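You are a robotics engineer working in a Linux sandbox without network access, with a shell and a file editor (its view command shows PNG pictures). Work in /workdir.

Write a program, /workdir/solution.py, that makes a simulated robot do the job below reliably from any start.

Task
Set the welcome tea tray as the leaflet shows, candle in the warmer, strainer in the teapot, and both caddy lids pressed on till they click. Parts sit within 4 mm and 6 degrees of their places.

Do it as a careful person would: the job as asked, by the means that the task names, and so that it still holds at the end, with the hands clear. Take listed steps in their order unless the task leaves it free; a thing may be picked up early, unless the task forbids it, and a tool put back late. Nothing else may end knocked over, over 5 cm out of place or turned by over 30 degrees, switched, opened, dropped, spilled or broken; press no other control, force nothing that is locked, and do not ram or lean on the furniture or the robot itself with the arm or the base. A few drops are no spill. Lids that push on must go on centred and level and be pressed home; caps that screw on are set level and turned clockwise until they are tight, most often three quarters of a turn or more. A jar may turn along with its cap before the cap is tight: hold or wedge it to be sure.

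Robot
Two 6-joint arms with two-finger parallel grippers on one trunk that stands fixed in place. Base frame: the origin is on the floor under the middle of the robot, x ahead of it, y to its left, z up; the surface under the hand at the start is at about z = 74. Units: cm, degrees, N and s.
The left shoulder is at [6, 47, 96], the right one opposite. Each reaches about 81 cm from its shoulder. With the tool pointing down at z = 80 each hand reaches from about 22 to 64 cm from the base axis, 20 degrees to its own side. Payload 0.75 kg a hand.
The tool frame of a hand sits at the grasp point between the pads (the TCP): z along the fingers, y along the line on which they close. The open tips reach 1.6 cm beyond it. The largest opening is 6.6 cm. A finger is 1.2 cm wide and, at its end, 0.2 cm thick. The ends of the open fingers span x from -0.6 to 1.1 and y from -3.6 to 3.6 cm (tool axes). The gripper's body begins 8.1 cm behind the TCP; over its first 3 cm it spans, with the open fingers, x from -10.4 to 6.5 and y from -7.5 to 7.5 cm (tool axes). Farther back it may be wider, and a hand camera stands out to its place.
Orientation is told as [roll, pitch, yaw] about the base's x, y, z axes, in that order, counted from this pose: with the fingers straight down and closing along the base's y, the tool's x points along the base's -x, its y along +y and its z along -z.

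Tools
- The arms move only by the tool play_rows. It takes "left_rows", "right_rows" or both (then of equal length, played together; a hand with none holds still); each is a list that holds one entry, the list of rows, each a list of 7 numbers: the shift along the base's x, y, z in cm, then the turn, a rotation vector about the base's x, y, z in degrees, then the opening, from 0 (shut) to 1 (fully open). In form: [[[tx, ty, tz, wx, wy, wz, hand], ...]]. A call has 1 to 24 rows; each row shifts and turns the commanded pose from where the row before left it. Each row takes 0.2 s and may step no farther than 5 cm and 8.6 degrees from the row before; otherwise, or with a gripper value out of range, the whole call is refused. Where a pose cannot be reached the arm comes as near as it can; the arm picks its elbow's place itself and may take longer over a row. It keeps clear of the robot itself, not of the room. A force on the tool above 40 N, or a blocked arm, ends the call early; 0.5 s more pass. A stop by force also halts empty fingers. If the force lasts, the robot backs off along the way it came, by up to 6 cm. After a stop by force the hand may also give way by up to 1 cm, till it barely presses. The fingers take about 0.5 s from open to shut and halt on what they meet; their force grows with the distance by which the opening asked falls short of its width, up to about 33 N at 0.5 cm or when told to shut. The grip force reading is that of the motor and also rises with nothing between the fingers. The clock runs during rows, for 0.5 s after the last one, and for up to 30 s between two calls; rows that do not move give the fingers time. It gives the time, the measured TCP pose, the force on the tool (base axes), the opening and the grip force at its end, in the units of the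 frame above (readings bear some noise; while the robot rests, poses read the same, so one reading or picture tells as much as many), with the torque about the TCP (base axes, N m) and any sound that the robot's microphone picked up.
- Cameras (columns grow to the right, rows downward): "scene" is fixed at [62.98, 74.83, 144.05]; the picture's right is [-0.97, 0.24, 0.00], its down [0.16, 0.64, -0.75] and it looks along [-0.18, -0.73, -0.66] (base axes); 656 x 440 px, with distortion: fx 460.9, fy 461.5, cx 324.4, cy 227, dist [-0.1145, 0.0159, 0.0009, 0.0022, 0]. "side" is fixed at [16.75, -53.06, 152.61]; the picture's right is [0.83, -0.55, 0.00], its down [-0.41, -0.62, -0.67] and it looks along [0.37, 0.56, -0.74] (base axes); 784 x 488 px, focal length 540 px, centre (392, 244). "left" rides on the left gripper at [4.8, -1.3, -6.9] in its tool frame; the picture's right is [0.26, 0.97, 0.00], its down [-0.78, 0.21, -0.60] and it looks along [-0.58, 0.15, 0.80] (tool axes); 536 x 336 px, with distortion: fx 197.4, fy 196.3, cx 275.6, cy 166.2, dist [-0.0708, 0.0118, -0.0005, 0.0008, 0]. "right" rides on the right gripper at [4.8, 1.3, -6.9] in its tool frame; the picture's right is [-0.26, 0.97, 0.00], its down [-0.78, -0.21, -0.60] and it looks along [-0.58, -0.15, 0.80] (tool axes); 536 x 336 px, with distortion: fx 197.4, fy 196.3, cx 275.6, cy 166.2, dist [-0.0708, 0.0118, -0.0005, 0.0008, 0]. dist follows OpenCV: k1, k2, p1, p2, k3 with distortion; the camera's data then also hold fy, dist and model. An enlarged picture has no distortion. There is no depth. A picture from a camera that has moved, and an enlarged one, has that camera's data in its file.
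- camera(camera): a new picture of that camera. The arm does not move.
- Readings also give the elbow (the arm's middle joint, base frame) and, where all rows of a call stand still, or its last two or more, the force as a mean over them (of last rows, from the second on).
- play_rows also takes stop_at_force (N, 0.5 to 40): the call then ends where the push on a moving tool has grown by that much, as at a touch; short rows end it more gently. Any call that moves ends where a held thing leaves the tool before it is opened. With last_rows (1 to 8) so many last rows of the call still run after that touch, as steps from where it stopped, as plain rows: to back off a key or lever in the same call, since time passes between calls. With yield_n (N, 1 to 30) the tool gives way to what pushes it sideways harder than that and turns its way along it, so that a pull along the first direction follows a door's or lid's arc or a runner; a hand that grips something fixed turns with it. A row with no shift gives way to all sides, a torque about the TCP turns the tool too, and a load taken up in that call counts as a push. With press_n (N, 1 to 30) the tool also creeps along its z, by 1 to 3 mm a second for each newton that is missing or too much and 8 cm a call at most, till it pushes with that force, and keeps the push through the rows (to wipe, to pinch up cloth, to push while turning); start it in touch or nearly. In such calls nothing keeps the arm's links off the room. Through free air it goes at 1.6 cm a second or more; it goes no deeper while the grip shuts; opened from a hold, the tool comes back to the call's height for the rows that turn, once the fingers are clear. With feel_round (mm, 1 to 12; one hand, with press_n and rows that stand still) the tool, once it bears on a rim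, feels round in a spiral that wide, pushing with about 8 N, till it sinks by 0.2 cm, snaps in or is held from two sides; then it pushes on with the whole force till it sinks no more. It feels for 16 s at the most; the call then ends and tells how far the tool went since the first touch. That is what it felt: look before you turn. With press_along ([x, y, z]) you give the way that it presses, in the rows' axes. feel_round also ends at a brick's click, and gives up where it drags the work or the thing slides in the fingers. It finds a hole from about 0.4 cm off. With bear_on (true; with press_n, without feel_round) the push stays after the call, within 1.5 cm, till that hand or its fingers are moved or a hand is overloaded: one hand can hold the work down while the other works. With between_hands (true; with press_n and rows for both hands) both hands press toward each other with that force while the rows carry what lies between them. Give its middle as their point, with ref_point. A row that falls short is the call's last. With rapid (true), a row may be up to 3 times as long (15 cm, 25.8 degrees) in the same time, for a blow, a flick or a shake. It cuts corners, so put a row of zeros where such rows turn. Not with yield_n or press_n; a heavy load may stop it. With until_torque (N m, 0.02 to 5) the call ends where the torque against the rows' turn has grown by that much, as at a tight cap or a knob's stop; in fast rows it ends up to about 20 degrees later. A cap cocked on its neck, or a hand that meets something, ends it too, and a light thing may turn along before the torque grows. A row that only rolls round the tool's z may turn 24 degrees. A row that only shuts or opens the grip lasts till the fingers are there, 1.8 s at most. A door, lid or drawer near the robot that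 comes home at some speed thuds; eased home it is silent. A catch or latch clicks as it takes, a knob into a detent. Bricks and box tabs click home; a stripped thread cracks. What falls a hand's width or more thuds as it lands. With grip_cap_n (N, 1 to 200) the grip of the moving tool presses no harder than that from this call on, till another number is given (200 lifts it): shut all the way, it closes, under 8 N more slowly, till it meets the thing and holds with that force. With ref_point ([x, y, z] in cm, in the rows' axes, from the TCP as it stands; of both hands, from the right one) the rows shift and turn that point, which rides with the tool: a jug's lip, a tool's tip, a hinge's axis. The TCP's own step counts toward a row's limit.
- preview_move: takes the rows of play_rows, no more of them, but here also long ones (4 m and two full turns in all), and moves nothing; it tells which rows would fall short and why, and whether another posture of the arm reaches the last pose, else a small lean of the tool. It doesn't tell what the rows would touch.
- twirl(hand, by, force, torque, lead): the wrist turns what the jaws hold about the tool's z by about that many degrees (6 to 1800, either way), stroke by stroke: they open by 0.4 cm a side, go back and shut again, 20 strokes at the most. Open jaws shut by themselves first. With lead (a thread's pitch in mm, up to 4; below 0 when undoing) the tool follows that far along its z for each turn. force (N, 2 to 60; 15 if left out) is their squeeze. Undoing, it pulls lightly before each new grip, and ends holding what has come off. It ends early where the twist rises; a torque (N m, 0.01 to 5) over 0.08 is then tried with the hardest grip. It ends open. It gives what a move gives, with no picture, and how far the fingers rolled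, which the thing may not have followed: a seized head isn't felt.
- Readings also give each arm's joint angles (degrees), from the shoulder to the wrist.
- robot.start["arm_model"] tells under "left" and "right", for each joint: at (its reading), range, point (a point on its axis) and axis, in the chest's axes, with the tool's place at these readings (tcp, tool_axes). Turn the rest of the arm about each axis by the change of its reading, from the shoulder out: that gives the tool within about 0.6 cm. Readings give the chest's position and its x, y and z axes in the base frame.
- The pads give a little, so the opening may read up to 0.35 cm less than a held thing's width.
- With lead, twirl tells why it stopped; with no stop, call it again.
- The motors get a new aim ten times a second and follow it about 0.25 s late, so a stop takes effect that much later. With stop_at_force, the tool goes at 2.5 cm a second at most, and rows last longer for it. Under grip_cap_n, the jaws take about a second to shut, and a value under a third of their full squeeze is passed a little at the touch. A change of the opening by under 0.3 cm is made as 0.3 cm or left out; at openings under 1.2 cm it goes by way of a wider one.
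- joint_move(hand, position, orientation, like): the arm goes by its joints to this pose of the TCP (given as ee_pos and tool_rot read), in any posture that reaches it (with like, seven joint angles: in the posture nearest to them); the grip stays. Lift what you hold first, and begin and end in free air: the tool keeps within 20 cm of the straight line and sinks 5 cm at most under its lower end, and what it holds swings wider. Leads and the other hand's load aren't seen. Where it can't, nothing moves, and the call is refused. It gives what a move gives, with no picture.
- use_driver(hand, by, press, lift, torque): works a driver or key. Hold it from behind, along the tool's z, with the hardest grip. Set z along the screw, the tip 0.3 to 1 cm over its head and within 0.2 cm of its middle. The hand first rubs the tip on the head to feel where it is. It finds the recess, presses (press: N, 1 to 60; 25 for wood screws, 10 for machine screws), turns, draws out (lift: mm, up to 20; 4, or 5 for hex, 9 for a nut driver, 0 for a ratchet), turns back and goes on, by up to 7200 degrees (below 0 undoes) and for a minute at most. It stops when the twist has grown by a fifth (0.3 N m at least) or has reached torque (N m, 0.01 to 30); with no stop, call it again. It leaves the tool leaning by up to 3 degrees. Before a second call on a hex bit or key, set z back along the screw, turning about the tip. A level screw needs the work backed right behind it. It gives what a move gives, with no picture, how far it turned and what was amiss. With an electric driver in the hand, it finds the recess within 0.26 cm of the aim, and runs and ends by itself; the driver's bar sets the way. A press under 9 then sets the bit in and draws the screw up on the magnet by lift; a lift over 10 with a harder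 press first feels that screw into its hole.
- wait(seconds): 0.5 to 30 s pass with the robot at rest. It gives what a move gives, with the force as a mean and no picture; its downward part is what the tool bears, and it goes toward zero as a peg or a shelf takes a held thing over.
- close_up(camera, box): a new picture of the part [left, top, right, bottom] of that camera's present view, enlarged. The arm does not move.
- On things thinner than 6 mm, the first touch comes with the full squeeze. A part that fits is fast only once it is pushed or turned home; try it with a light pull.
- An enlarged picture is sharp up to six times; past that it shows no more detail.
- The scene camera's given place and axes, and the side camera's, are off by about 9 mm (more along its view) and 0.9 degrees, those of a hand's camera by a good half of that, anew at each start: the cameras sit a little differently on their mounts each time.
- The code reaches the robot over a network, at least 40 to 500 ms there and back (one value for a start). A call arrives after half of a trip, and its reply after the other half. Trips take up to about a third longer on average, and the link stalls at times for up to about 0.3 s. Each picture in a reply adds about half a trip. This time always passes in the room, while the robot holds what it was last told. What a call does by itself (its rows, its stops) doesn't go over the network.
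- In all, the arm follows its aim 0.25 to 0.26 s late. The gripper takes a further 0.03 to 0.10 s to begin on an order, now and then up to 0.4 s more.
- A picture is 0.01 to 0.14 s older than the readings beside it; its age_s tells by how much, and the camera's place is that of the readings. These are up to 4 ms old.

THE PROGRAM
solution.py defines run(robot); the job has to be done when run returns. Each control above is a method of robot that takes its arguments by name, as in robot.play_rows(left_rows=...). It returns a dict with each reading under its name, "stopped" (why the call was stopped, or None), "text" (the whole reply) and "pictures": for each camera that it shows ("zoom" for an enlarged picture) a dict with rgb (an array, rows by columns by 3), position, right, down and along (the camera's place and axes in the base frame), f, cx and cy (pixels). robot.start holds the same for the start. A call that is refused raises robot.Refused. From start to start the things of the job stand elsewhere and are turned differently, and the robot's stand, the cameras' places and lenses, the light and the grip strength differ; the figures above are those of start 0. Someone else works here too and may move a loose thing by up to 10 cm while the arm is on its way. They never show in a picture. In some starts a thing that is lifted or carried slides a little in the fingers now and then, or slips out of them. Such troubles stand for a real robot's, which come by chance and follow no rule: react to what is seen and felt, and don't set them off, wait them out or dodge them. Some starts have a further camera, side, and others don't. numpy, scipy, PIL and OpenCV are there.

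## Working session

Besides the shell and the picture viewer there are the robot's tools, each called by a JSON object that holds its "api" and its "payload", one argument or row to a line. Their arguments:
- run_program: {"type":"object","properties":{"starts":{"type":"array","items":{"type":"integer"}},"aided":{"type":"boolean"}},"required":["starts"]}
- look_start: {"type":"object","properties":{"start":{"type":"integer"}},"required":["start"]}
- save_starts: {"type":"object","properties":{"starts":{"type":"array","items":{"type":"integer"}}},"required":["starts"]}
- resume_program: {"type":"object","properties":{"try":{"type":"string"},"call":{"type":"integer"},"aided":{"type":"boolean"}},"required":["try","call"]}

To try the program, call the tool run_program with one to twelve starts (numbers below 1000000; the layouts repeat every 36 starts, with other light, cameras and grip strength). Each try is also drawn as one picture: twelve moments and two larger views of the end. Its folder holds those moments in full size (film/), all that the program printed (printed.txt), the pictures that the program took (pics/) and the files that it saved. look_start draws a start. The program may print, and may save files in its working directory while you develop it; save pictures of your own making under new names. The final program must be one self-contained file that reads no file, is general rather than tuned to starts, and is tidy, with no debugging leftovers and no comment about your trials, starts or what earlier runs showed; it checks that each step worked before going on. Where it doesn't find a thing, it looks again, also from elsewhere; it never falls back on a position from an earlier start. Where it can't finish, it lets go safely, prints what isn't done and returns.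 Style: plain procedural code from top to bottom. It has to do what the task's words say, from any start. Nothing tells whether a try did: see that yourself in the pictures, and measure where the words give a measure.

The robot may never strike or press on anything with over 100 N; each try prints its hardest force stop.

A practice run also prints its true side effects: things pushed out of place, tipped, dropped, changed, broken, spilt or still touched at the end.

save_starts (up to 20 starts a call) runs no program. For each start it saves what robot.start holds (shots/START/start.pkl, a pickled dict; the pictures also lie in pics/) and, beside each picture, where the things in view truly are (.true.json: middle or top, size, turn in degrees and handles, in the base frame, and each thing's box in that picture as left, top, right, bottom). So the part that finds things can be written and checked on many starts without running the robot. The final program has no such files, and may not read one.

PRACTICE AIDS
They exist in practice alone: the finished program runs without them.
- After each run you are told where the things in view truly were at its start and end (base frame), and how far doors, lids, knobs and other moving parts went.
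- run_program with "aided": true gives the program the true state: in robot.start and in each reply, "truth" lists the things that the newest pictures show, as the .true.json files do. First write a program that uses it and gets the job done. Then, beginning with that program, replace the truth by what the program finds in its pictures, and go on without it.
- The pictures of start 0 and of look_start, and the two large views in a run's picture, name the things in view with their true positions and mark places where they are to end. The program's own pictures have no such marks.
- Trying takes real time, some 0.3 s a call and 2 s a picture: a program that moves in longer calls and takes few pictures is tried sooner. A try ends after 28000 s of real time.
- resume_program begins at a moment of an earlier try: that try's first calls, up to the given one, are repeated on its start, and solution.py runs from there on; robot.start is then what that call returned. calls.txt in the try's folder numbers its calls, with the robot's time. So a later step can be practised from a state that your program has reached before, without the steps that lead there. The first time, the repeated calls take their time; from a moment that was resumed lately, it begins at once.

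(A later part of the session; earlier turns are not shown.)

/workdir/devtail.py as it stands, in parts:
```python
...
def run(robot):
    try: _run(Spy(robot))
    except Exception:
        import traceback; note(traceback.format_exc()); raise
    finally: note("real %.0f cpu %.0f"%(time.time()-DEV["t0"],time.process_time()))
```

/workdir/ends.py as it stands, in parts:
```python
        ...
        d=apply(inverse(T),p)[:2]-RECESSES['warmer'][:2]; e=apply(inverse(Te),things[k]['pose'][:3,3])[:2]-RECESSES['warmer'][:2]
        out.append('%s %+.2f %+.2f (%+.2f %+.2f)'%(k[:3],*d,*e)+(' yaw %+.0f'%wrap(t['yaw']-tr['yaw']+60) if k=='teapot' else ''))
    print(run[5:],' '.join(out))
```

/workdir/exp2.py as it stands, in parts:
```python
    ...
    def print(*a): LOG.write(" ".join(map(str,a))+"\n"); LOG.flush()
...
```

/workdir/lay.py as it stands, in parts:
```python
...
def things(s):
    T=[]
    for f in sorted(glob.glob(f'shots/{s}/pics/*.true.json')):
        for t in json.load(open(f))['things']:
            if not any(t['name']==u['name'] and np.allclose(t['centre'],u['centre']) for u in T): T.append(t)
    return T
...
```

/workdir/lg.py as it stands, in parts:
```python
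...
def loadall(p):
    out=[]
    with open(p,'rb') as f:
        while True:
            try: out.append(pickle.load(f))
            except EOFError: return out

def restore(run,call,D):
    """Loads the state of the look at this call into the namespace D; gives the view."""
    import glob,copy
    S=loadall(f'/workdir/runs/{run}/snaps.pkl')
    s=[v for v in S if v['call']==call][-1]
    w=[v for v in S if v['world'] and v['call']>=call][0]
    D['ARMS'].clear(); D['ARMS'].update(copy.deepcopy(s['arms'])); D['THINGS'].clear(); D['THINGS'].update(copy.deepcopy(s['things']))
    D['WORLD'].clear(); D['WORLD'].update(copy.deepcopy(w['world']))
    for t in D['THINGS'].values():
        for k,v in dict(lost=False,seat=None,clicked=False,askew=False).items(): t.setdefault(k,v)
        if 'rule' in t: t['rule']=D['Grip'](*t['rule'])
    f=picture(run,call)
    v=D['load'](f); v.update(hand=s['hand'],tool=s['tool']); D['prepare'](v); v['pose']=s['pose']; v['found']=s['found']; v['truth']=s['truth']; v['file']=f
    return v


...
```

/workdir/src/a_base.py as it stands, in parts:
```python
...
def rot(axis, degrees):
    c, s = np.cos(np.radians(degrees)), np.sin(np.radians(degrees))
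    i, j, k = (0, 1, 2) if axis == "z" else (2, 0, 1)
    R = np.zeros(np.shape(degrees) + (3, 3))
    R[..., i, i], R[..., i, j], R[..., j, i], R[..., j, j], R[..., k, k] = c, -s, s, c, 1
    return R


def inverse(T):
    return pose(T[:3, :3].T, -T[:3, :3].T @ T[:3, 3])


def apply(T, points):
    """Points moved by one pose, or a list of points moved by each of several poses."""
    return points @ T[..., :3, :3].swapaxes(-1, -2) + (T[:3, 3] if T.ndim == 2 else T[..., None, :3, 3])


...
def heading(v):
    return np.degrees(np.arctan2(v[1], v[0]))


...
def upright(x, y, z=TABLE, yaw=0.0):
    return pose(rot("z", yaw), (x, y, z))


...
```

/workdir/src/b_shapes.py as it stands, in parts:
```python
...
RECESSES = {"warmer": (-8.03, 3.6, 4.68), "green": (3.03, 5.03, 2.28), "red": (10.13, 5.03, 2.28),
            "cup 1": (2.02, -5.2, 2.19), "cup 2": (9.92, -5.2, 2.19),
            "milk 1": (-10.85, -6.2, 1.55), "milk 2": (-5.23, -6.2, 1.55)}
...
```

```bash
cd /workdir; export OMP_NUM_THREADS=1; cat > ends2.py <<'EOF'
# offsets of the stack from the leaflet's places: true (typed in from the replies) and as the program had them
import sys; from lg import *; from dev import *
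def report(run,nums):
    tx,ty,tyaw,*r=nums; S=loadall('runs/'+run+'/snaps.pkl'); things=S[-1]['things']; Te=things['tray']['pose']
    T=upright(tx,ty,74,np.clip(heading(Te[:,0]),tyaw-.5,tyaw+.5)); out=[]
    P=dict(warmer=r[0:2],ring=r[2:4],teapot=np.array(r[4:6])-.5*rot('z',r[6])[:2,0],strainer=r[7:9],lid=r[9:11])
    for k,p in P.items():
        d=apply(inverse(T),np.r_[p,0])[:2]-RECESSES['warmer'][:2]; e=apply(inverse(Te),things[k]['pose'][:3,3])[:2]-RECESSES['warmer'][:2]
        out.append('%s %+.2f %+.2f (%+.2f %+.2f)'%(k[:3],*d,*e))
    print(run[9:],' '.join(out),'|%.2f|'%np.hypot(*d))
for line in open(sys.argv[1]):
    w=line.split(); report(w[0],list(map(float,w[1:])))
EOF
cat > e018.txt <<'EOF'
018_start154 50.8 11 -90 54.5 19 54.6 19 54.2 18.8 -150 54.5 19 54.6 19.1
018_start159 54.5 3 -91 58.3 10.9 58.2 10.8 57.7 10.5 -150 58.2 10.9 58.2 11
018_start161 54.4 2.4 -88 57.8 10.6 57.7 10.6 57.2 10.3 -148 57.7 10.5 57.8 10.6
018_start165 54.3 1.5 -91 58.1 9.4 58.1 9.4 57.6 9.3 -150 58 9.5 58 9.4
018_start167 54.7 3.1 -90 58.3 11.1 58.2 11.1 57.7 10.9 -148 58.3 11.1 58.4 11
018_start168 54 1.7 -90 57.7 9.6 57.7 9.6 57.2 9.2 -151 57.7 9.6 57.8 9.7
018_start170 50.7 .9 -87 54 9 54 8.9 53.5 8.6 -146 53.9 8.8 53.8 8.7
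018_start173 54.9 4.6 -84 57.6 12.9 57.7 13 57.3 12.6 -144 57.7 12.9 57.8 12.9
018_start175 51.2 2.6 -94 55.3 10.4 55.3 10.4 54.9 10.2 -153 55.4 10.4 55.5 10.4
018_start178 51.1 1.3 -87 54.2 9.6 54.1 9.6 53.7 9.3 -147 54.3 9.4 54.3 9.3
018_start151 50.7 1.1 -86 53.8 9.3 53.9 9.2 53.6 8.9 -146 54.1 9.2 54 9.3
018_start149 55.7 13 -87 59 21.1 59 21.2 58.5 20.9 -148 59.1 21.2 59.1 21.3
EOF
python3 ends2.py e018.txt; grep -h -B1 -A2 "   centre" runs/018_start170/log.txt | cut -c1-150; grep -h "   centre" runs/018_*/log.txt | cut -d'|' -f2 | tr -s ' ' | paste - - - | cut -c1-200
```

```text
154 war +0.06 +0.17 (+0.09 +0.02) rin +0.06 +0.27 (+0.11 +0.08) tea +0.01 +0.30 (+0.06 +0.20) str +0.06 +0.17 (+0.13 +0.12) lid -0.04 +0.27 (+0.03 +0.19) |0.27|
159 war +0.09 +0.11 (+0.00 -0.11) rin +0.19 +0.01 (+0.16 -0.16) tea +0.24 -0.05 (+0.17 -0.16) str +0.09 +0.01 (+0.10 -0.23) lid -0.01 +0.01 (-0.04 -0.18) |0.02|
161 war -0.02 +0.13 (+0.01 +0.04) rin -0.03 +0.03 (-0.02 -0.04) tea +0.00 -0.05 (+0.05 -0.00) str +0.07 +0.03 (+0.03 +0.06) lid -0.02 +0.13 (-0.00 +0.09) |0.13|
165 war +0.07 +0.08 (+0.10 +0.08) rin +0.07 +0.08 (+0.10 +0.00) tea -0.08 +0.01 (+0.15 +0.07) str -0.03 -0.02 (+0.03 -0.06) lid +0.07 -0.02 (+0.13 +0.01) |0.08|
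167 war -0.00 -0.07 (+0.08 -0.02) rin -0.00 -0.17 (+0.04 -0.18) tea -0.06 -0.25 (-0.04 -0.16) str -0.00 -0.07 (-0.10 -0.25) lid +0.10 +0.03 (-0.01 -0.09) |0.10|
168 war +0.11 +0.07 (+0.04 +0.03) rin +0.11 +0.07 (+0.13 +0.05) tea +0.27 +0.00 (+0.15 +0.04) str +0.11 +0.07 (+0.07 +0.21) lid +0.01 +0.17 (-0.06 +0.21) |0.17|
170 war +0.08 +0.05 (+0.08 +0.05) rin +0.18 +0.05 (+0.18 -0.00) tea +0.20 -0.04 (+0.14 -0.06) str +0.28 -0.06 (+0.26 -0.11) lid +0.37 -0.16 (+0.32 -0.17) |0.41|
173 war +0.03 -0.12 (-0.01 -0.17) rin -0.06 -0.01 (-0.02 -0.15) tea +0.04 -0.01 (+0.10 -0.03) str +0.04 -0.02 (+0.03 -0.13) lid +0.05 +0.08 (+0.06 -0.06) |0.09|
175 war -0.05 -0.07 (+0.07 -0.06) rin -0.05 -0.07 (+0.10 -0.08) tea -0.08 -0.03 (+0.04 -0.02) str -0.05 +0.03 (+0.08 -0.02) lid -0.06 +0.13 (+0.08 +0.03) |0.14|
178 war -0.13 -0.14 (-0.01 +0.02) rin -0.13 -0.24 (-0.07 -0.15) tea -0.10 -0.22 (-0.09 -0.07) str +0.08 -0.05 (+0.02 -0.07) lid +0.18 -0.05 (+0.14 +0.06) |0.19|
151 war +0.03 -0.01 (+0.15 +0.00) rin +0.14 +0.09 (+0.23 +0.05) tea +0.17 +0.20 (+0.18 +0.23) str +0.15 +0.29 (+0.18 +0.23) lid +0.05 +0.19 (+0.13 +0.15) |0.20|
149 war +0.08 +0.05 (+0.06 +0.07) rin -0.02 +0.05 (+0.03 -0.03) tea +0.01 -0.02 (-0.03 +0.05) str -0.01 +0.15 (-0.04 +0.09) lid -0.11 +0.16 (-0.13 +0.13) |0.20|
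124|   down? [0.06 0.18 0.12] highest 0.13 lean 0.2
125|   centre [0.11 0.17 0.00] -> [0.16 0.16 0.09]
126|   sprang [-0.03 -0.03 -0.03] 5
128|   let go level 0.78 [0.01 0.23 0.11] askew 0.80 [-0.02  0.23  0.15] lean 0.1 turn 0.4
--
147|   down? [-0.15 -0.09  0.06] highest 0.08 lean 0.5
148|   centre [-0.07  0.21  0.00] -> [-0.07  0.15  0.01]
149|   sprang [ 0.11 -0.05 -0.02] 5
151|   let go level 0.77 [ 0.00 -0.22  0.08] askew 0.77 [-0.05 -0.26  0.11] lean 0.4 turn 0.0
--
170|   down? [ 0.13 -0.01  0.28] highest 0.29 lean 0.4
171|   centre [0.10 0.14 0.00] -> [-0.19 -0.09  0.11]
172|   sprang [ 0.23  0.07 -0.05] 5
174|   let go level 0.77 [ 0.02 -0.12  0.08] askew 0.80 [ 0.01 -0.13  0.10] lean 0.7 turn 0.0
 centre [ 0.18 -0.03 -0.00] -> [-0.05 0.11 -0.15]	 centre [ 0.11 0.17 -0.00] -> [ 0.19 0.10 -0.10]	 centre [ 0.24 0.12 -0.00] -> [ 0.13 0.22 -0.09]
 centre [-0.08 -0.19 0.00] -> [-0.09 -0.20 0.14]	 centre [ 0.15 -0.06 -0.00] -> [ 0.08 0.04 -0.06]	 centre [ 0.27 -0.12 -0.00] -> [ 0.25 -0.06 0.12]
 centre [ 0.39 -0.16 0.00] -> [ 0.13 -0.01 0.07]	 centre [ 0.23 -0.05 -0.00] -> [-0.01 -0.06 -0.01]	 centre [-0.09 -0.21 -0.00] -> [-0.08 -0.24 -0.01]
 centre [-0.15 -0.15 -0.00] -> [-0.03 -0.15 0.43]	 centre [-0.11 -0.26 0.00] -> [-0.19 0.01 0.12]	 centre [ 0.22 -0.10 0.00] -> [0.02 0.10 0.19]
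 centre [ 0.05 -0.12 0.00] -> [ 0.09 -0.15 0.25]	 centre [-0.01 -0.16 0.00] -> [ 0.12 -0.23 0.15]	 centre [ 0.01 -0.16 0.00] -> [ 0.02 -0.16 0.23]
 centre [ 0.28 -0.16 -0.00] -> [-0.33 0.30 -0.01]	 centre [-0.22 0.21 -0.00] -> [-0.22 0.11 -0.03]	 centre [-0.16 0.13 -0.00] -> [ 0.09 -0.03 0.22]
 centre [ 0.02 -0.19 0.00] -> [-0.01 -0.20 0.01]	 centre [0.11 0.17 0.00] -> [0.16 0.16 0.09]	 centre [-0.07 0.21 0.00] -> [-0.07 0.15 0.01]
 centre [0.10 0.14 0.00] -> [-0.19 -0.09 0.11]	 centre [-0.05 -0.13 -0.00] -> [-0.02 0.00 -0.04]	 centre [ 0.14 0.09 -0.00] -> [ 0.16 0.04 -0.02]
 centre [ 0.15 -0.04 0.00] -> [-0.20 0.17 0.07]	 centre [-0.09 0.11 0.00] -> [-0.02 -0.04 0.29]	 centre [0.07 0.13 0.00] -> [ 0.15 -0.12 0.31]
```

View /workdir/runs/018_start173/film.png

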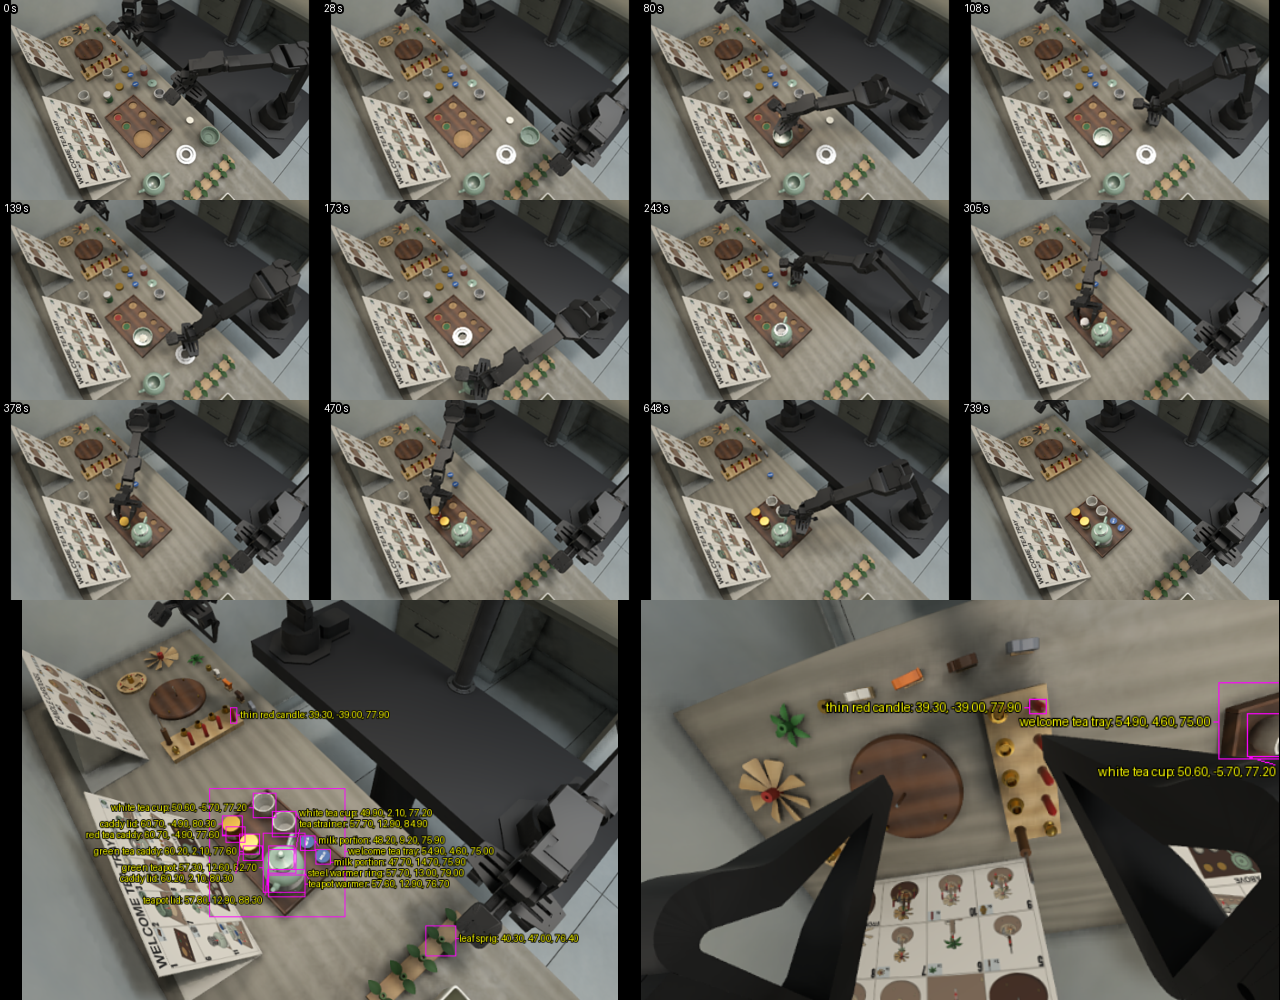

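```bash
cd /workdir && ls && wc -l src/*.py && cat build.py && cat src/a_base.py
```

```text
an4.py
an4b.py
an5.py
an5b.py
build.py
dev.py
devtail.py
e018.txt
e1.py
e2.py
e3.py
ed.py
ends.py
ends2.py
exp1.py
exp2.py
exp3.py
exp4.py
exp5.py
exp6.py
fitprof.py
geo_fit.py
kin.py
lay.py
lg.py
mont.py
moved.py
o1.txt
o2.txt
old
pics
runs
sh.sh
shots
solution.py
src
start0
stats.py
stiff.npy
t_fall.py
t_fall2.py
t_flip.py
t_job.py
t_mock.py
t_plan.py
t_plan2.py
t_rec.py
t_survey.py
t_tray.py
x_tip.py
    86 src/a_base.py
   214 src/b_shapes.py
   235 src/c_edges.py
   218 src/d_arms.py
   174 src/e_world.py
   213 src/f_find.py
   339 src/g_plan.py
   107 src/h_survey.py
   224 src/i_looks.py
   230 src/j_hands.py
   233 src/k_task.py
  2273 total
import glob,sys
parts=[open(f).read() for f in sorted(glob.glob('/workdir/src/[a-y]_*.py'))]
s=''.join(parts)
for extra in sys.argv[1:]: s+='\n\n'+open(extra).read()
open('/workdir/solution.py','w').write(s); compile(s,'solution.py','exec'); print(len(s.split('\n')),'lines')
import collections
import functools
import itertools

import cv2
import numpy as np
from scipy.spatial.transform import Rotation

# Units: cm, degrees, N. Poses are 4 x 4 matrices in the base frame.

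TABLE = 74.0
UP = np.array([0.0, 0.0, 1.0])


# ------------------------------------------------------------------ poses

def pose(R=np.eye(3), p=(0, 0, 0)):
    T = np.zeros(np.shape(R)[:-2] + (4, 4))
    T[..., :3, :3], T[..., :3, 3], T[..., 3, 3] = R, p, 1
    return T


def rot(axis, degrees):
    c, s = np.cos(np.radians(degrees)), np.sin(np.radians(degrees))
    i, j, k = (0, 1, 2) if axis == "z" else (2, 0, 1)
    R = np.zeros(np.shape(degrees) + (3, 3))
    R[..., i, i], R[..., i, j], R[..., j, i], R[..., j, j], R[..., k, k] = c, -s, s, c, 1
    return R


def inverse(T):
    return pose(T[:3, :3].T, -T[:3, :3].T @ T[:3, 3])


def apply(T, points):
    """Points moved by one pose, or a list of points moved by each of several poses."""
    return points @ T[..., :3, :3].swapaxes(-1, -2) + (T[:3, 3] if T.ndim == 2 else T[..., None, :3, 3])


def nudged(T, step):
    """T shifted by step[:3] and turned about its own origin by the rotation vector step[3:]."""
    return pose(Rotation.from_rotvec(step[3:], degrees=True).as_matrix() @ T[:3, :3], T[:3, 3] + step[:3])


def difference(A, B):
    """The step that takes B to A."""
    return np.r_[A[:3, 3] - B[:3, 3], Rotation.from_matrix(A[:3, :3] @ B[:3, :3].T).as_rotvec(degrees=True)]


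def unit(v):
    return v / (np.linalg.norm(v, axis=-1, keepdims=True) + 1e-12)


def heading(v):
    return np.degrees(np.arctan2(v[1], v[0]))


def wrap(degrees):
    return (degrees + 180) % 360 - 180


def lean(T):
    return np.degrees(np.arccos(np.clip(T[2, 2], -1, 1)))


def fallen(T):
    return lean(T) > 50


def upright(x, y, z=TABLE, yaw=0.0):
    return pose(rot("z", yaw), (x, y, z))


def shifted(T, shift):
    places = T[..., :3, 3] + shift
    return pose(np.broadcast_to(T[..., :3, :3], places.shape + (3,)), places)


def raised(T, height):
    return shifted(T, np.multiply.outer(height, UP))


def levelled(T):
    """T turned about its origin, the shortest way, till its z points up."""
    turn = unit(np.cross(T[:3, 2], UP)) * lean(T)
    return nudged(T, np.r_[0, 0, 0, turn])
```

```bash
cd /workdir && cat src/j_hands.py
```

```text
# ------------------------------------------------------------------ taking, setting down and pressing

def grasp(robot, thing, hand, grip, rule, from_above=True):
    """Shuts the fingers on a thing, coming from above or along the fingers. Gives the thing's pose in the tool."""
    back = UP if from_above else -(thing["pose"] @ grip)[:3, 2]
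    open_on_the_way(robot, hand, rule.opening)
    T = levelled(thing["pose"]) if from_above else thing["pose"]
    travel(robot, hand, shifted(T @ grip, (rule.depth + 2.5) * back))
    locate(robot, hand, thing)
    aside = min((rule.opening - rule.width) / 2.8, 0.22)
    steer(robot, hand, shifted(thing["pose"] @ grip, (rule.depth + 0.5) * back), PAD, 0.7 * aside, 0.35, 3)
    steer(robot, hand, thing["pose"] @ grip, PAD, 0.25, 0.25, 2)
    locate(robot, hand, thing)
    miss = steer(robot, hand, thing["pose"] @ grip, PAD, 0.22, 0.17, 3)
    if np.linalg.norm(miss) > 0.6:
        raise Trouble(f"the hand does not get at the {thing['name']}")
    held = inverse(true_tool(hand)) @ thing["pose"]
    SOUNDS.clear()
    set_fingers(robot, hand, 0, rule.squeeze)
    note("   grip miss", miss, "width", ARMS[hand]["width"])  #D
    if not max(rule.width - 0.65, 0.06) < ARMS[hand]["width"] < rule.width + (0.4 if from_above else 0.6):
        set_fingers(robot, hand, rule.opening)
        thing["lost"] = True
        raise Trouble(f"the grip on the {thing['name']} failed")
    # The fingers centre the thing between them as they shut.
    held[1, 3] = inverse(grip)[1, 3] + (held[1, :3] - inverse(grip)[1, :3]) @ -apply(grip, PAD)
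    return held


def take(robot, leg):
    """Takes a thing and lifts it."""
    thing, hand = leg["thing"], leg["hand"]
    held = grasp(robot, thing, hand, leg["grip"], leg["rule"], leg["from above"])
    depth = SEATS[thing["seat"]][2] if thing["seat"] else 0.0
    width = ARMS[hand]["width"]
    rule = leg["rule"]._replace(width=max(width, leg["rule"].width))
    thing.update(grip=held, held=True, hand=hand, rule=rule, width=width, seat=None,
                 origin=thing["pose"][:3, 3], goal=leg["place"], spot=leg["spot"], stalls=0)
    for rider in riders(thing):
        rider["lost"] = True
    rise_by(robot, hand, depth + 2.0, 0.4)


def slide_tray(robot, end, hand, grip):
    """Pinches the tray's rim and slides the tray over the table to this pose."""
    tray, arm = THINGS["tray"], ARMS[hand]
    held = grasp(robot, tray, hand, grip, GRIPS["tray"])
    tray["lost"] = True
    way = straight_way(hand, true_tool(hand), end @ inverse(held))
    move(robot, hand, way, 0.25, free=False)
    for _ in range(2):
        aim_through(robot, hand, [np.minimum(arm["aim"] + 0.8 * (way[-1] - arm["q"]).clip(-2, 2), HIGHEST)], 0.25)
    aim_through(robot, hand, [arm["q"] - arm["sag"]], 0.5)
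    T = true_tool(hand) @ held
    note("   slid", difference(T, tray["pose"]), "of", difference(end, tray["pose"]))  #D
    tray["pose"] = upright(*T[:2, 3], yaw=heading(T[:, 0]))
    set_fingers(robot, hand, GRIPS["tray"].opening)
    rise_by(robot, hand, 3.0)


def destination(thing):
    """Where the held thing goes: the name of its place, or None for a spot on the table, and its pose there."""
    goal, any_turn = thing["goal"], thing["kind"] != "teapot"
    if thing["spot"] is not None and thing["stalls"] < 2:
        end = plan_end(thing, [thing["spot"]], 0.0, any_turn)
        if end is not None:
            return None, end
    elif thing["spot"] is None and thing["stalls"] < 3:
        end = plan_end(thing, [place_of(goal)], SEATS[goal][2], any_turn)
        if end is not None:
            return goal, end
    spots = free_spots(thing)
    lying = [resting(thing["kind"], spot[:3, 3], lean, np.arange(0, 360, 20.0))
             for lean in LEANS.get(thing["kind"], ())[:1] for spot in spots]
    for ends in (spots, lying):
        end = plan_end(thing, ends, 0.0, True) if ends else None
        if end is not None:
            return None, end
    raise Trouble(f"there is no room for the {thing['name']}")


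def lower(robot, thing, end, rise, aside):
    """Brings the foot of the held thing over its end, and lowers it till it is down or bears on the rim."""
    hand, foot = thing["hand"], thing["grip"][:3, 3]
    end = nudged(end, np.r_[aside, 0, 0, 0, 0])
    goal = end @ inverse(thing["grip"])
    for _ in range(4):
        miss = difference(true_tool(hand) @ thing["grip"], end)
        aligned = np.hypot(*miss[:2]) < (0.08 if rise else 0.3) and np.linalg.norm(miss[3:]) < 2.4
        if miss[2] < rise - 0.3 or aligned and miss[2] < rise + 1.0:
            break
        move(robot, hand, way_to(hand, raised(goal, rise + 0.45), foot), 0.5)
    for height in ([rise - 0.9] if rise > 1 else []) + [-0.15, -0.45]:
        move(robot, hand, way_to(hand, raised(goal, height), foot), 0.3, free=False)
        left = apply(true_tool(hand), foot) - end[:3, 3]
        note("   lower from", miss[:3], "to %.2f" % height, "left", left)  #D
        if left[2] < 0.15 or rise and left[2] > rise - 0.15:
            break


def is_down(thing, end, rise):
    """Whether the whole foot of the held thing is below the rim or, where there is none, on the table."""
    step, highest = difference(thing["pose"], end), foot_height(thing, thing["pose"], end)
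    note("   down?", step[:3], "highest %.2f" % highest, "lean %.1f" % lean(thing["pose"]))  #D
    return step[2] < 0.35 and highest < rise - 0.1 and np.hypot(*step[:2]) < 0.4 if rise else step[2] < 0.9


def has_turned(thing, grip):
    """Whether the held thing has swung in the fingers, so that the hand needs room elsewhere."""
    return lean(inverse(grip) @ thing["grip"]) > 7


def centre(robot, thing, place):
    """Uses the play in a seat of the stack to bring the held thing nearer to the place that the leaflet gives."""
    hand, foot = thing["hand"], thing["grip"][:3, 3]
    miss = (apply(true_tool(hand), foot) - (THINGS["tray"]["pose"] @ seat_pose(place))[:3, 3]) * (1, 1, 0)
    if np.linalg.norm(miss) > 0.13:
        goal = shifted(true_tool(hand), 0.1 * UP - unit(miss) * min(np.linalg.norm(miss), 0.3))
        move(robot, hand, way_to(hand, goal, foot), 0.3, free=False)
        note("   centre", miss, "->", apply(true_tool(hand), foot) - (THINGS["tray"]["pose"] @ seat_pose(place))[:3, 3])  #D


def let_go(robot, thing, place):
    """Opens the fingers, rises, and looks at the thing. Unless it plainly stands as it should, it counts as lost."""
    hand, tool, rule = thing["hand"], true_tool(thing["hand"]), thing["rule"]
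    T, others = tool @ thing["grip"], standing(*riders(thing))
    widths = [width for width in np.linspace(rule.opening, release_width(thing), 5)
              if room(apply(tool, finger_points(width)), others).min() > 0.15]
    set_fingers(robot, hand, max(widths + [release_width(thing)]))
    thing.update(pose=T, held=False, lost=True, seat=place)
    note("   sprang", apply(inverse(tool) @ true_tool(hand), PAD) - PAD, len(widths))  #D
    if abs(apply(inverse(tool) @ true_tool(hand), PAD)[1]) > 0.2:
        steer(robot, hand, tool, PAD, 0.2, 0.5, 2)
    move(robot, hand, straight_way(hand, true_tool(hand), raised(tool, rule.depth + 2.5)), 0.5)
    view = look(robot, hand)
    rest = pose(levelled(T)[:3, :3], place_of(place)[:3, 3]) if place else at_rest(thing)
    share, level = try_pose([view], thing, rest, doubt_of(thing, 0.1 if place else 0.3, 0.05, 0.4), 300)
    other, askew = try_pose([view], thing, T, doubt_of(thing, 0.3, 0.3, 5), 1500)
    note("   let go level %.2f" % share, (level - rest)[:3, 3], "askew %.2f" % other, (askew - rest)[:3, 3], "lean %.1f" % lean(askew), "turn %.1f" % (difference(level, place_of(place))[5] if place == "teapot" else 0))  #D
    T = level if share > other - 0.12 else askew
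    if max(share, other) > 0.4 and (not place or sits_right(thing, T, place)):
        enter(thing, T, T is level)
        observe(view)
    note("   seat", thing["seat"], "lost", thing["lost"])  #D


def set_down(robot, thing):
    """Carries the held thing to its destination and sets it down. It stays in the hand if that needs a new plan."""
    hand, planned = thing["hand"], thing["grip"]
    place, end = destination(thing)
    rise, turn = (SEATS[place][2], inverse(place_of(place)) @ end) if place else (0.0, None)
    note("  set down", thing["name"], place, end[:3, 3], "lean %.0f" % lean(end))  #D
    travel(robot, hand, raised(end, rise + 2.0) @ inverse(thing["grip"]), 0.8)
    look_in_hand(robot, thing)
    if place and THINGS["tray"]["lost"] or has_turned(thing, planned):
        return
    if place:
        end = place_of(place) @ turn
        steer(robot, hand, raised(end, rise + 0.8) @ inverse(thing["grip"]), thing["grip"][:3, 3], 0.2, 0.3, 1)
        look_in_hand(robot, thing)
    # A foot that bears on a rim slides away from the shoulder, so it is aimed a little short.
    inward = unit((SHOULDER[hand] - end[:3, 3])[:2])
    for attempt in range(3):
        if has_turned(thing, planned):
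            break
        end = place_of(place) @ turn if place else end
        aside = 0.04 * inward + 0.1 * thing["stalls"] ** 0.5 * rot("z", 120 * attempt + 60 * thing["stalls"])[:2, :2] @ inward
        lower(robot, thing, end, rise, aside)
        look_in_hand(robot, thing)
        if is_down(thing, place_of(place) if place else end, rise):
            if place in ("ring", "teapot", "strainer", "lid"):
                centre(robot, thing, place)
            let_go(robot, thing, place)
            return
        rise_by(robot, hand, max(end[2, 3] + rise + 0.6 - thing["pose"][2, 3], 0.4))
    thing["stalls"] += 1


def heard_click():
    return any(word in sound for sound in SOUNDS for word in ("snap", "click"))


def press_home(robot, cap):
    """Presses on the middle of a caddy's lid with the shut fingertips, harder and harder, till it clicks."""
    R = grip_poses("cap")[..., :3, :3]
    tools = pose(R, apply(cap["pose"], UP * extent("cap")[1]) - R @ TIP)
    costs = np.array([hold_costs(hand, tools, 0.0, 2.5, standing(cap, THINGS[SEATS[cap["seat"]][0]]))
                      + (TILTS[:, None] / 25) ** 2 + ARMS[hand]["parked"]
                      + 3 * (readings_for(hand, tools)[..., 1] - HIGHEST[1] + 7).clip(0) for hand in HANDS])
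    best = np.unravel_index(costs.argmin(), costs.shape)
    hand, turned = HANDS[best[0]], R[best[1:]]
    if not np.isfinite(costs[best]):
        raise Trouble(f"no hand gets at the {cap['name']}")
    note("press", cap["name"], hand, "tilt", TILTS[best[2]], "cost %.1f" % costs[best])  #D
    travel(robot, hand, raised(tools[best[1:]], 2.5))
    locate(robot, hand, cap)
    set_fingers(robot, hand, 0, 10)
    goal = pose(turned, apply(cap["pose"], UP * extent("cap")[1]) - turned @ TIP)
    steer(robot, hand, raised(goal, 0.5), TIP, 0.2, 0.3, 3)
    move(robot, hand, way_to(hand, raised(goal, -0.25), TIP), 0.3, free=False)
    aim, q = ARMS[hand]["aim"], ARMS[hand]["q"]
    for force in PUSHES:
        reply = aim_through(robot, hand, [np.minimum(aim + push_offsets(hand, q, TIP, force), HIGHEST)], 0.3)
        drift = apply(true_tool(hand), TIP) - apply(goal, TIP)
        note("   push", force, reply[hand + "_contact_force"], "drift", drift, "dq", ARMS[hand]["q"] - q, SOUNDS)  #D
        if heard_click() or np.hypot(*drift[:2]) > 1.1:
            break
    aim_through(robot, hand, [aim], 0.5)
    rise_by(robot, hand, 3.0)


def recover(robot):
    """After trouble: notes whether a held thing is gone, and lifts the hands off the work."""
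    take_readings(robot.wait(seconds=0.5))
    thing = held_thing()
    if thing:
        hand = thing["hand"]
        thing["stalls"] += 1
        if ARMS[hand]["width"] < max(thing["width"] - 0.8, 0.06):
            T = true_tool(hand) @ thing["grip"]
            # The arm stops late, so the thing lies some way back.
            back = (thing["origin"] - T[:3, 3])[:2]
            place = T[:2, 3] + unit(back) * min(np.linalg.norm(back), 9.0)
            thing.update(pose=upright(*place, yaw=heading(T[:, 0])), held=False, lost=True, dropped=True)
            ARMS[hand]["opening"] = thing["rule"].opening / OPEN
    for hand in HANDS:
        if room(apply(true_tool(hand), carried_points(hand)), standing()).min() < 1.5:
            rise_by(robot, hand, 4.0)
```

```bash
cd /workdir && cat src/k_task.py
```

```text
# ------------------------------------------------------------------ the job

MOST_TRIES = 8


def open_places():
    return [place for step in STEPS for place in step if not seated_in(place)]


def fitting(place):
    """The loose things that belong in this place."""
    twins = KINDS[place] in ("cap", "cup", "milk")
    return [thing for thing in standing() if not thing["seat"]
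            and (thing["kind"] == KINDS[place] if twins else thing["name"] == place)]


def ready(place):
    """Whether all is done that has to be done before this place is filled."""
    support = SEATS[place][0]
    return support == "tray" or bool(seated_in(support)) and (place != "ring" or bool(seated_in("candle")))


def leg_for(thing, place, detour=False):
    plan = plan_turn(thing) if fallen(thing["pose"]) else plan_leg(thing, place_of(place), SEATS[place][2], detour)
    return dict(plan, thing=thing, place=place)


def leg_aside(thing):
    """A leg that takes a thing, or first what lies on it, to a free spot."""
    above = [other for other in things_on(thing) if not any(other is rider for rider in riders(thing))]
    return leg_aside(above[0]) if above else leg_for(thing, thing["name"], True)


def cheapest_leg(place):
    """The best next leg toward filling this place: with what belongs there, or with what lies in the way."""
    radius, height = extent(KINDS[place]) if place != "teapot" else section("teapot").max(0)
    shaft = np.vstack([circle(0, 0, z, r, 0.7)[0] for r in (radius, radius / 2) for z in np.arange(0, height + 3)])
    for other in in_the_way(apply(place_of(place), shaft), 0.2):
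        if other["name"] != SEATS[place][0] and not any(other is thing for thing in fitting(place)):
            return leg_aside(other)
    legs = [leg_aside(thing) if len(things_on(thing)) > len(riders(thing)) else leg_for(thing, place)
            for thing in fitting(place)]
    return min(legs, key=lambda leg: leg["cost"], default={"cost": np.inf})


def access(thing, T, width):
    return min(grip_costs(hand, thing, T, width, 2.0).min() for hand in HANDS)


def prospects(things, places):
    """How hard it is to get at these things where they stand, and at these places."""
    return np.array([access(thing, levelled(thing["pose"]), GRIPS[thing["kind"]].opening) for thing in things]
                    + [access(fitting(place)[0], place_of(place), release_width(fitting(place)[0])) for place in places])


def look_ahead(leg):
    """The leg that has to come first because this one would shut off a thing or a place; else this leg."""
    thing, end = leg["thing"], place_of(leg["place"])
    step = next(step for step in STEPS if leg["place"] in step)
    things = [other for other in standing(thing) if other["kind"] != "tray" and not other["seat"]
              and not fallen(other["pose"]) and np.linalg.norm((other["pose"] - end)[:2, 3]) < 28]
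    places = [place for place in open_places() if place != leg["place"] and fitting(place)
              and place not in ("ring", "teapot", "strainer", "lid")]
    before = prospects(things, places)
    kept, thing["pose"] = thing["pose"], end
    after = prospects(things, places)
    thing["pose"] = kept
    for item, now, then in zip(things + places, before, after):
        first = None
        if isinstance(item, dict):
            if then > max(TIGHT, now + 4) and not item.get("moved aside"):
                first, item["moved aside"] = leg_aside(item), True
        elif then > (now + 0.7 if item in step else max(1.6 * TIGHT, now + 6)):
            first = cheapest_leg(item if ready(item) or item == "candle" else SEATS[item][0])
        if first and np.isfinite(first["cost"]):
            note("   first", item["name"] if isinstance(item, dict) else "place " + item, "%.1f -> %.1f" % (now, then))  #D
            return first
    return leg


def make_way(place):
    """A leg that takes a loose thing aside, if that lets a hand at what belongs in this place."""
    for thing in fitting(place):
        for other in standing(thing):
            if other["kind"] != "tray" and not other["seat"] and np.linalg.norm((other["pose"] - thing["pose"])[:2, 3]) < 22:
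                other["held"] = True
                helps = np.isfinite(leg_for(thing, place)["cost"])
                other["held"] = False
                if helps and np.isfinite(leg_aside(other)["cost"]):
                    return leg_aside(other)
    return {"cost": np.inf}


def reach_out(place):
    """A leg that fetches what belongs in this place with a hold from the side, which reaches a little farther."""
    legs = [dict(plan_turn(thing), thing=thing, place=place) for thing in fitting(place)]
    return min(legs, key=lambda leg: leg["cost"], default={"cost": np.inf})


def next_leg(tries):
    """The next thing to carry, in the leaflet's order. None if nothing more can be done."""
    for place in open_places():
        if place == "warmer" and tries["candle"] and not seated_in("candle"):
            place = "candle"
        elif not ready(place):
            continue
        if tries[place] < MOST_TRIES:
            for planner in (cheapest_leg, make_way, reach_out):
                leg = planner(place)
                if np.isfinite(leg["cost"]):
                    break
            if place == "candle" and seated_in("warmer") and (tries[place] >= 4 or not np.isfinite(leg["cost"])):
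                # The candle does not go in with the warmer on the tray: the warmer comes off for it.
                tries[place] += 1
                leg = leg_aside(THINGS["warmer"])
            elif np.isfinite(leg["cost"]) and leg["spot"] is None:
                leg = look_ahead(leg)
            if np.isfinite(leg["cost"]):
                tries[leg["place"]] += 1
                return leg
    return None


def settle_tray(robot, tries):
    """The leaflet's first step: brings the empty tray within reach, if it is not. False if nothing is to be done."""
    end = plan_tray() if tries["tray"] < 7 and not things_on(THINGS["tray"]) else None
    if end is None:
        return False
    tries["tray"] += 1
    WORLD["tray goal"] = end
    hindering = in_the_way(swept_by_tray(end), 0.8)
    legs = [leg for leg in map(leg_aside, hindering) if np.isfinite(leg["cost"])]
    note("tray to", difference(end, THINGS["tray"]["pose"]), [thing["name"] for thing in hindering], [(leg["thing"]["name"], leg["cost"]) for leg in legs])  #D
    if not hindering:
        tries["tray"] += 1
        slide_tray(robot, end, *plan_pinch(end))
    elif legs:
        take(robot, min(legs, key=lambda leg: leg["cost"]))
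    else:
        for thing in hindering:
            thing["stuck"] = True
    return True


def inspect(robot):
    """Looks at both ends of the tray once more. False if something is in doubt."""
    for x in (7.0, -8.0):
        point = apply(THINGS["tray"]["pose"], np.array([x, 0, 0]))
        hand = hand_for(point)
        open_on_the_way(robot, hand)
        for T in viewpoints(hand, point, 27.0 if x > 0 else 33.0):
            travel(robot, hand, T)
            view = look(robot, hand)
            note("inspect", {name: (round(share, 2), count) for name, (share, count) in view["found"].items()})  #D
            teapot = seated_in("teapot")
            if teapot and x < 0:
                share, T = try_pose([view], teapot, teapot["pose"], doubt_of(teapot, 0.1, 0.02, 0.1), 500)
                note("   teapot %.2f" % share, difference(T, place_of("teapot")))  #D
                teapot["lost"] |= share > 0.5 and not sits_right(teapot, T, "teapot")
            break
    return not any(thing["lost"] for thing in THINGS.values())


def advance(robot, tries):
    """Does the next thing that is called for. False when there is none."""
    held = held_thing()
    lost = [thing for thing in THINGS.values() if thing["lost"] and (thing["kind"] == "tray" or not held)]
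    caps = [thing for thing in THINGS.values() if thing["kind"] == "cap" and thing["seat"] and not thing["clicked"]
            and tries["press", thing["name"]] < 4]
    if lost:
        find_again(robot, lost[0])
    elif held:
        set_down(robot, held)
    elif caps and heard_click():
        caps[0]["clicked"] = True
        enter(caps[0], caps[0]["pose"], True)
        SOUNDS.clear()
    elif caps:
        tries["press", caps[0]["name"]] += 1
        press_home(robot, caps[0])
    elif not settle_tray(robot, tries):
        leg = next_leg(tries)
        if leg is None:
            tries["inspect"] += 1
            return tries["inspect"] < 4 and not inspect(robot)
        note(leg["thing"]["name"], "->", leg["place"], leg["hand"], "cost %.1f" % leg["cost"], "tilt %.0f" % (180 - lean(leg["grip"])), "spot", leg["spot"] is not None)  #D
        take(robot, leg)
    return True


def finish(robot):
    """Puts down what is still in the hand, takes the hands away and tells what is not done."""
    thing = held_thing()
    if thing:
        thing.update(spot=None, stalls=3)
        end = destination(thing)[1]
        travel(robot, thing["hand"], raised(end, 2.0) @ inverse(thing["grip"]), 0.8)
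        lower(robot, thing, end, 0.0, np.zeros(2))
        let_go(robot, thing, None)
    for hand in HANDS:
        if not ARMS[hand]["parked"]:
            park(robot, hand)


def run(robot):
    start_up(robot)
    if not survey(robot):
        print("Nothing is done: the tray was not found.")
        return
    tries, troubled = collections.Counter(), False
    while tries["steps"] < 200 and tries["troubles"] < 16:
        tries["steps"] += 1
        try:
            if troubled:
                troubled = False
                recover(robot)
            elif not advance(robot, tries) or held_thing() and held_thing()["stalls"] > 6:
                break
        except (Trouble, robot.Refused) as trouble:
            print(trouble)
            note("TROUBLE", trouble)  #D
            tries["troubles"] += 1
            troubled = True
    try:
        finish(robot)
    except (Trouble, robot.Refused) as trouble:
        print(trouble)
    undone = [f"{place} in its place" for place in open_places()]
    undone += [f"{thing['name']} clicked" for thing in THINGS.values() if thing["kind"] == "cap" and not thing["clicked"]]
    print("Not done: " + ", ".join(undone) if undone else "The tray is set.")
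    note("END", undone)  #D
```

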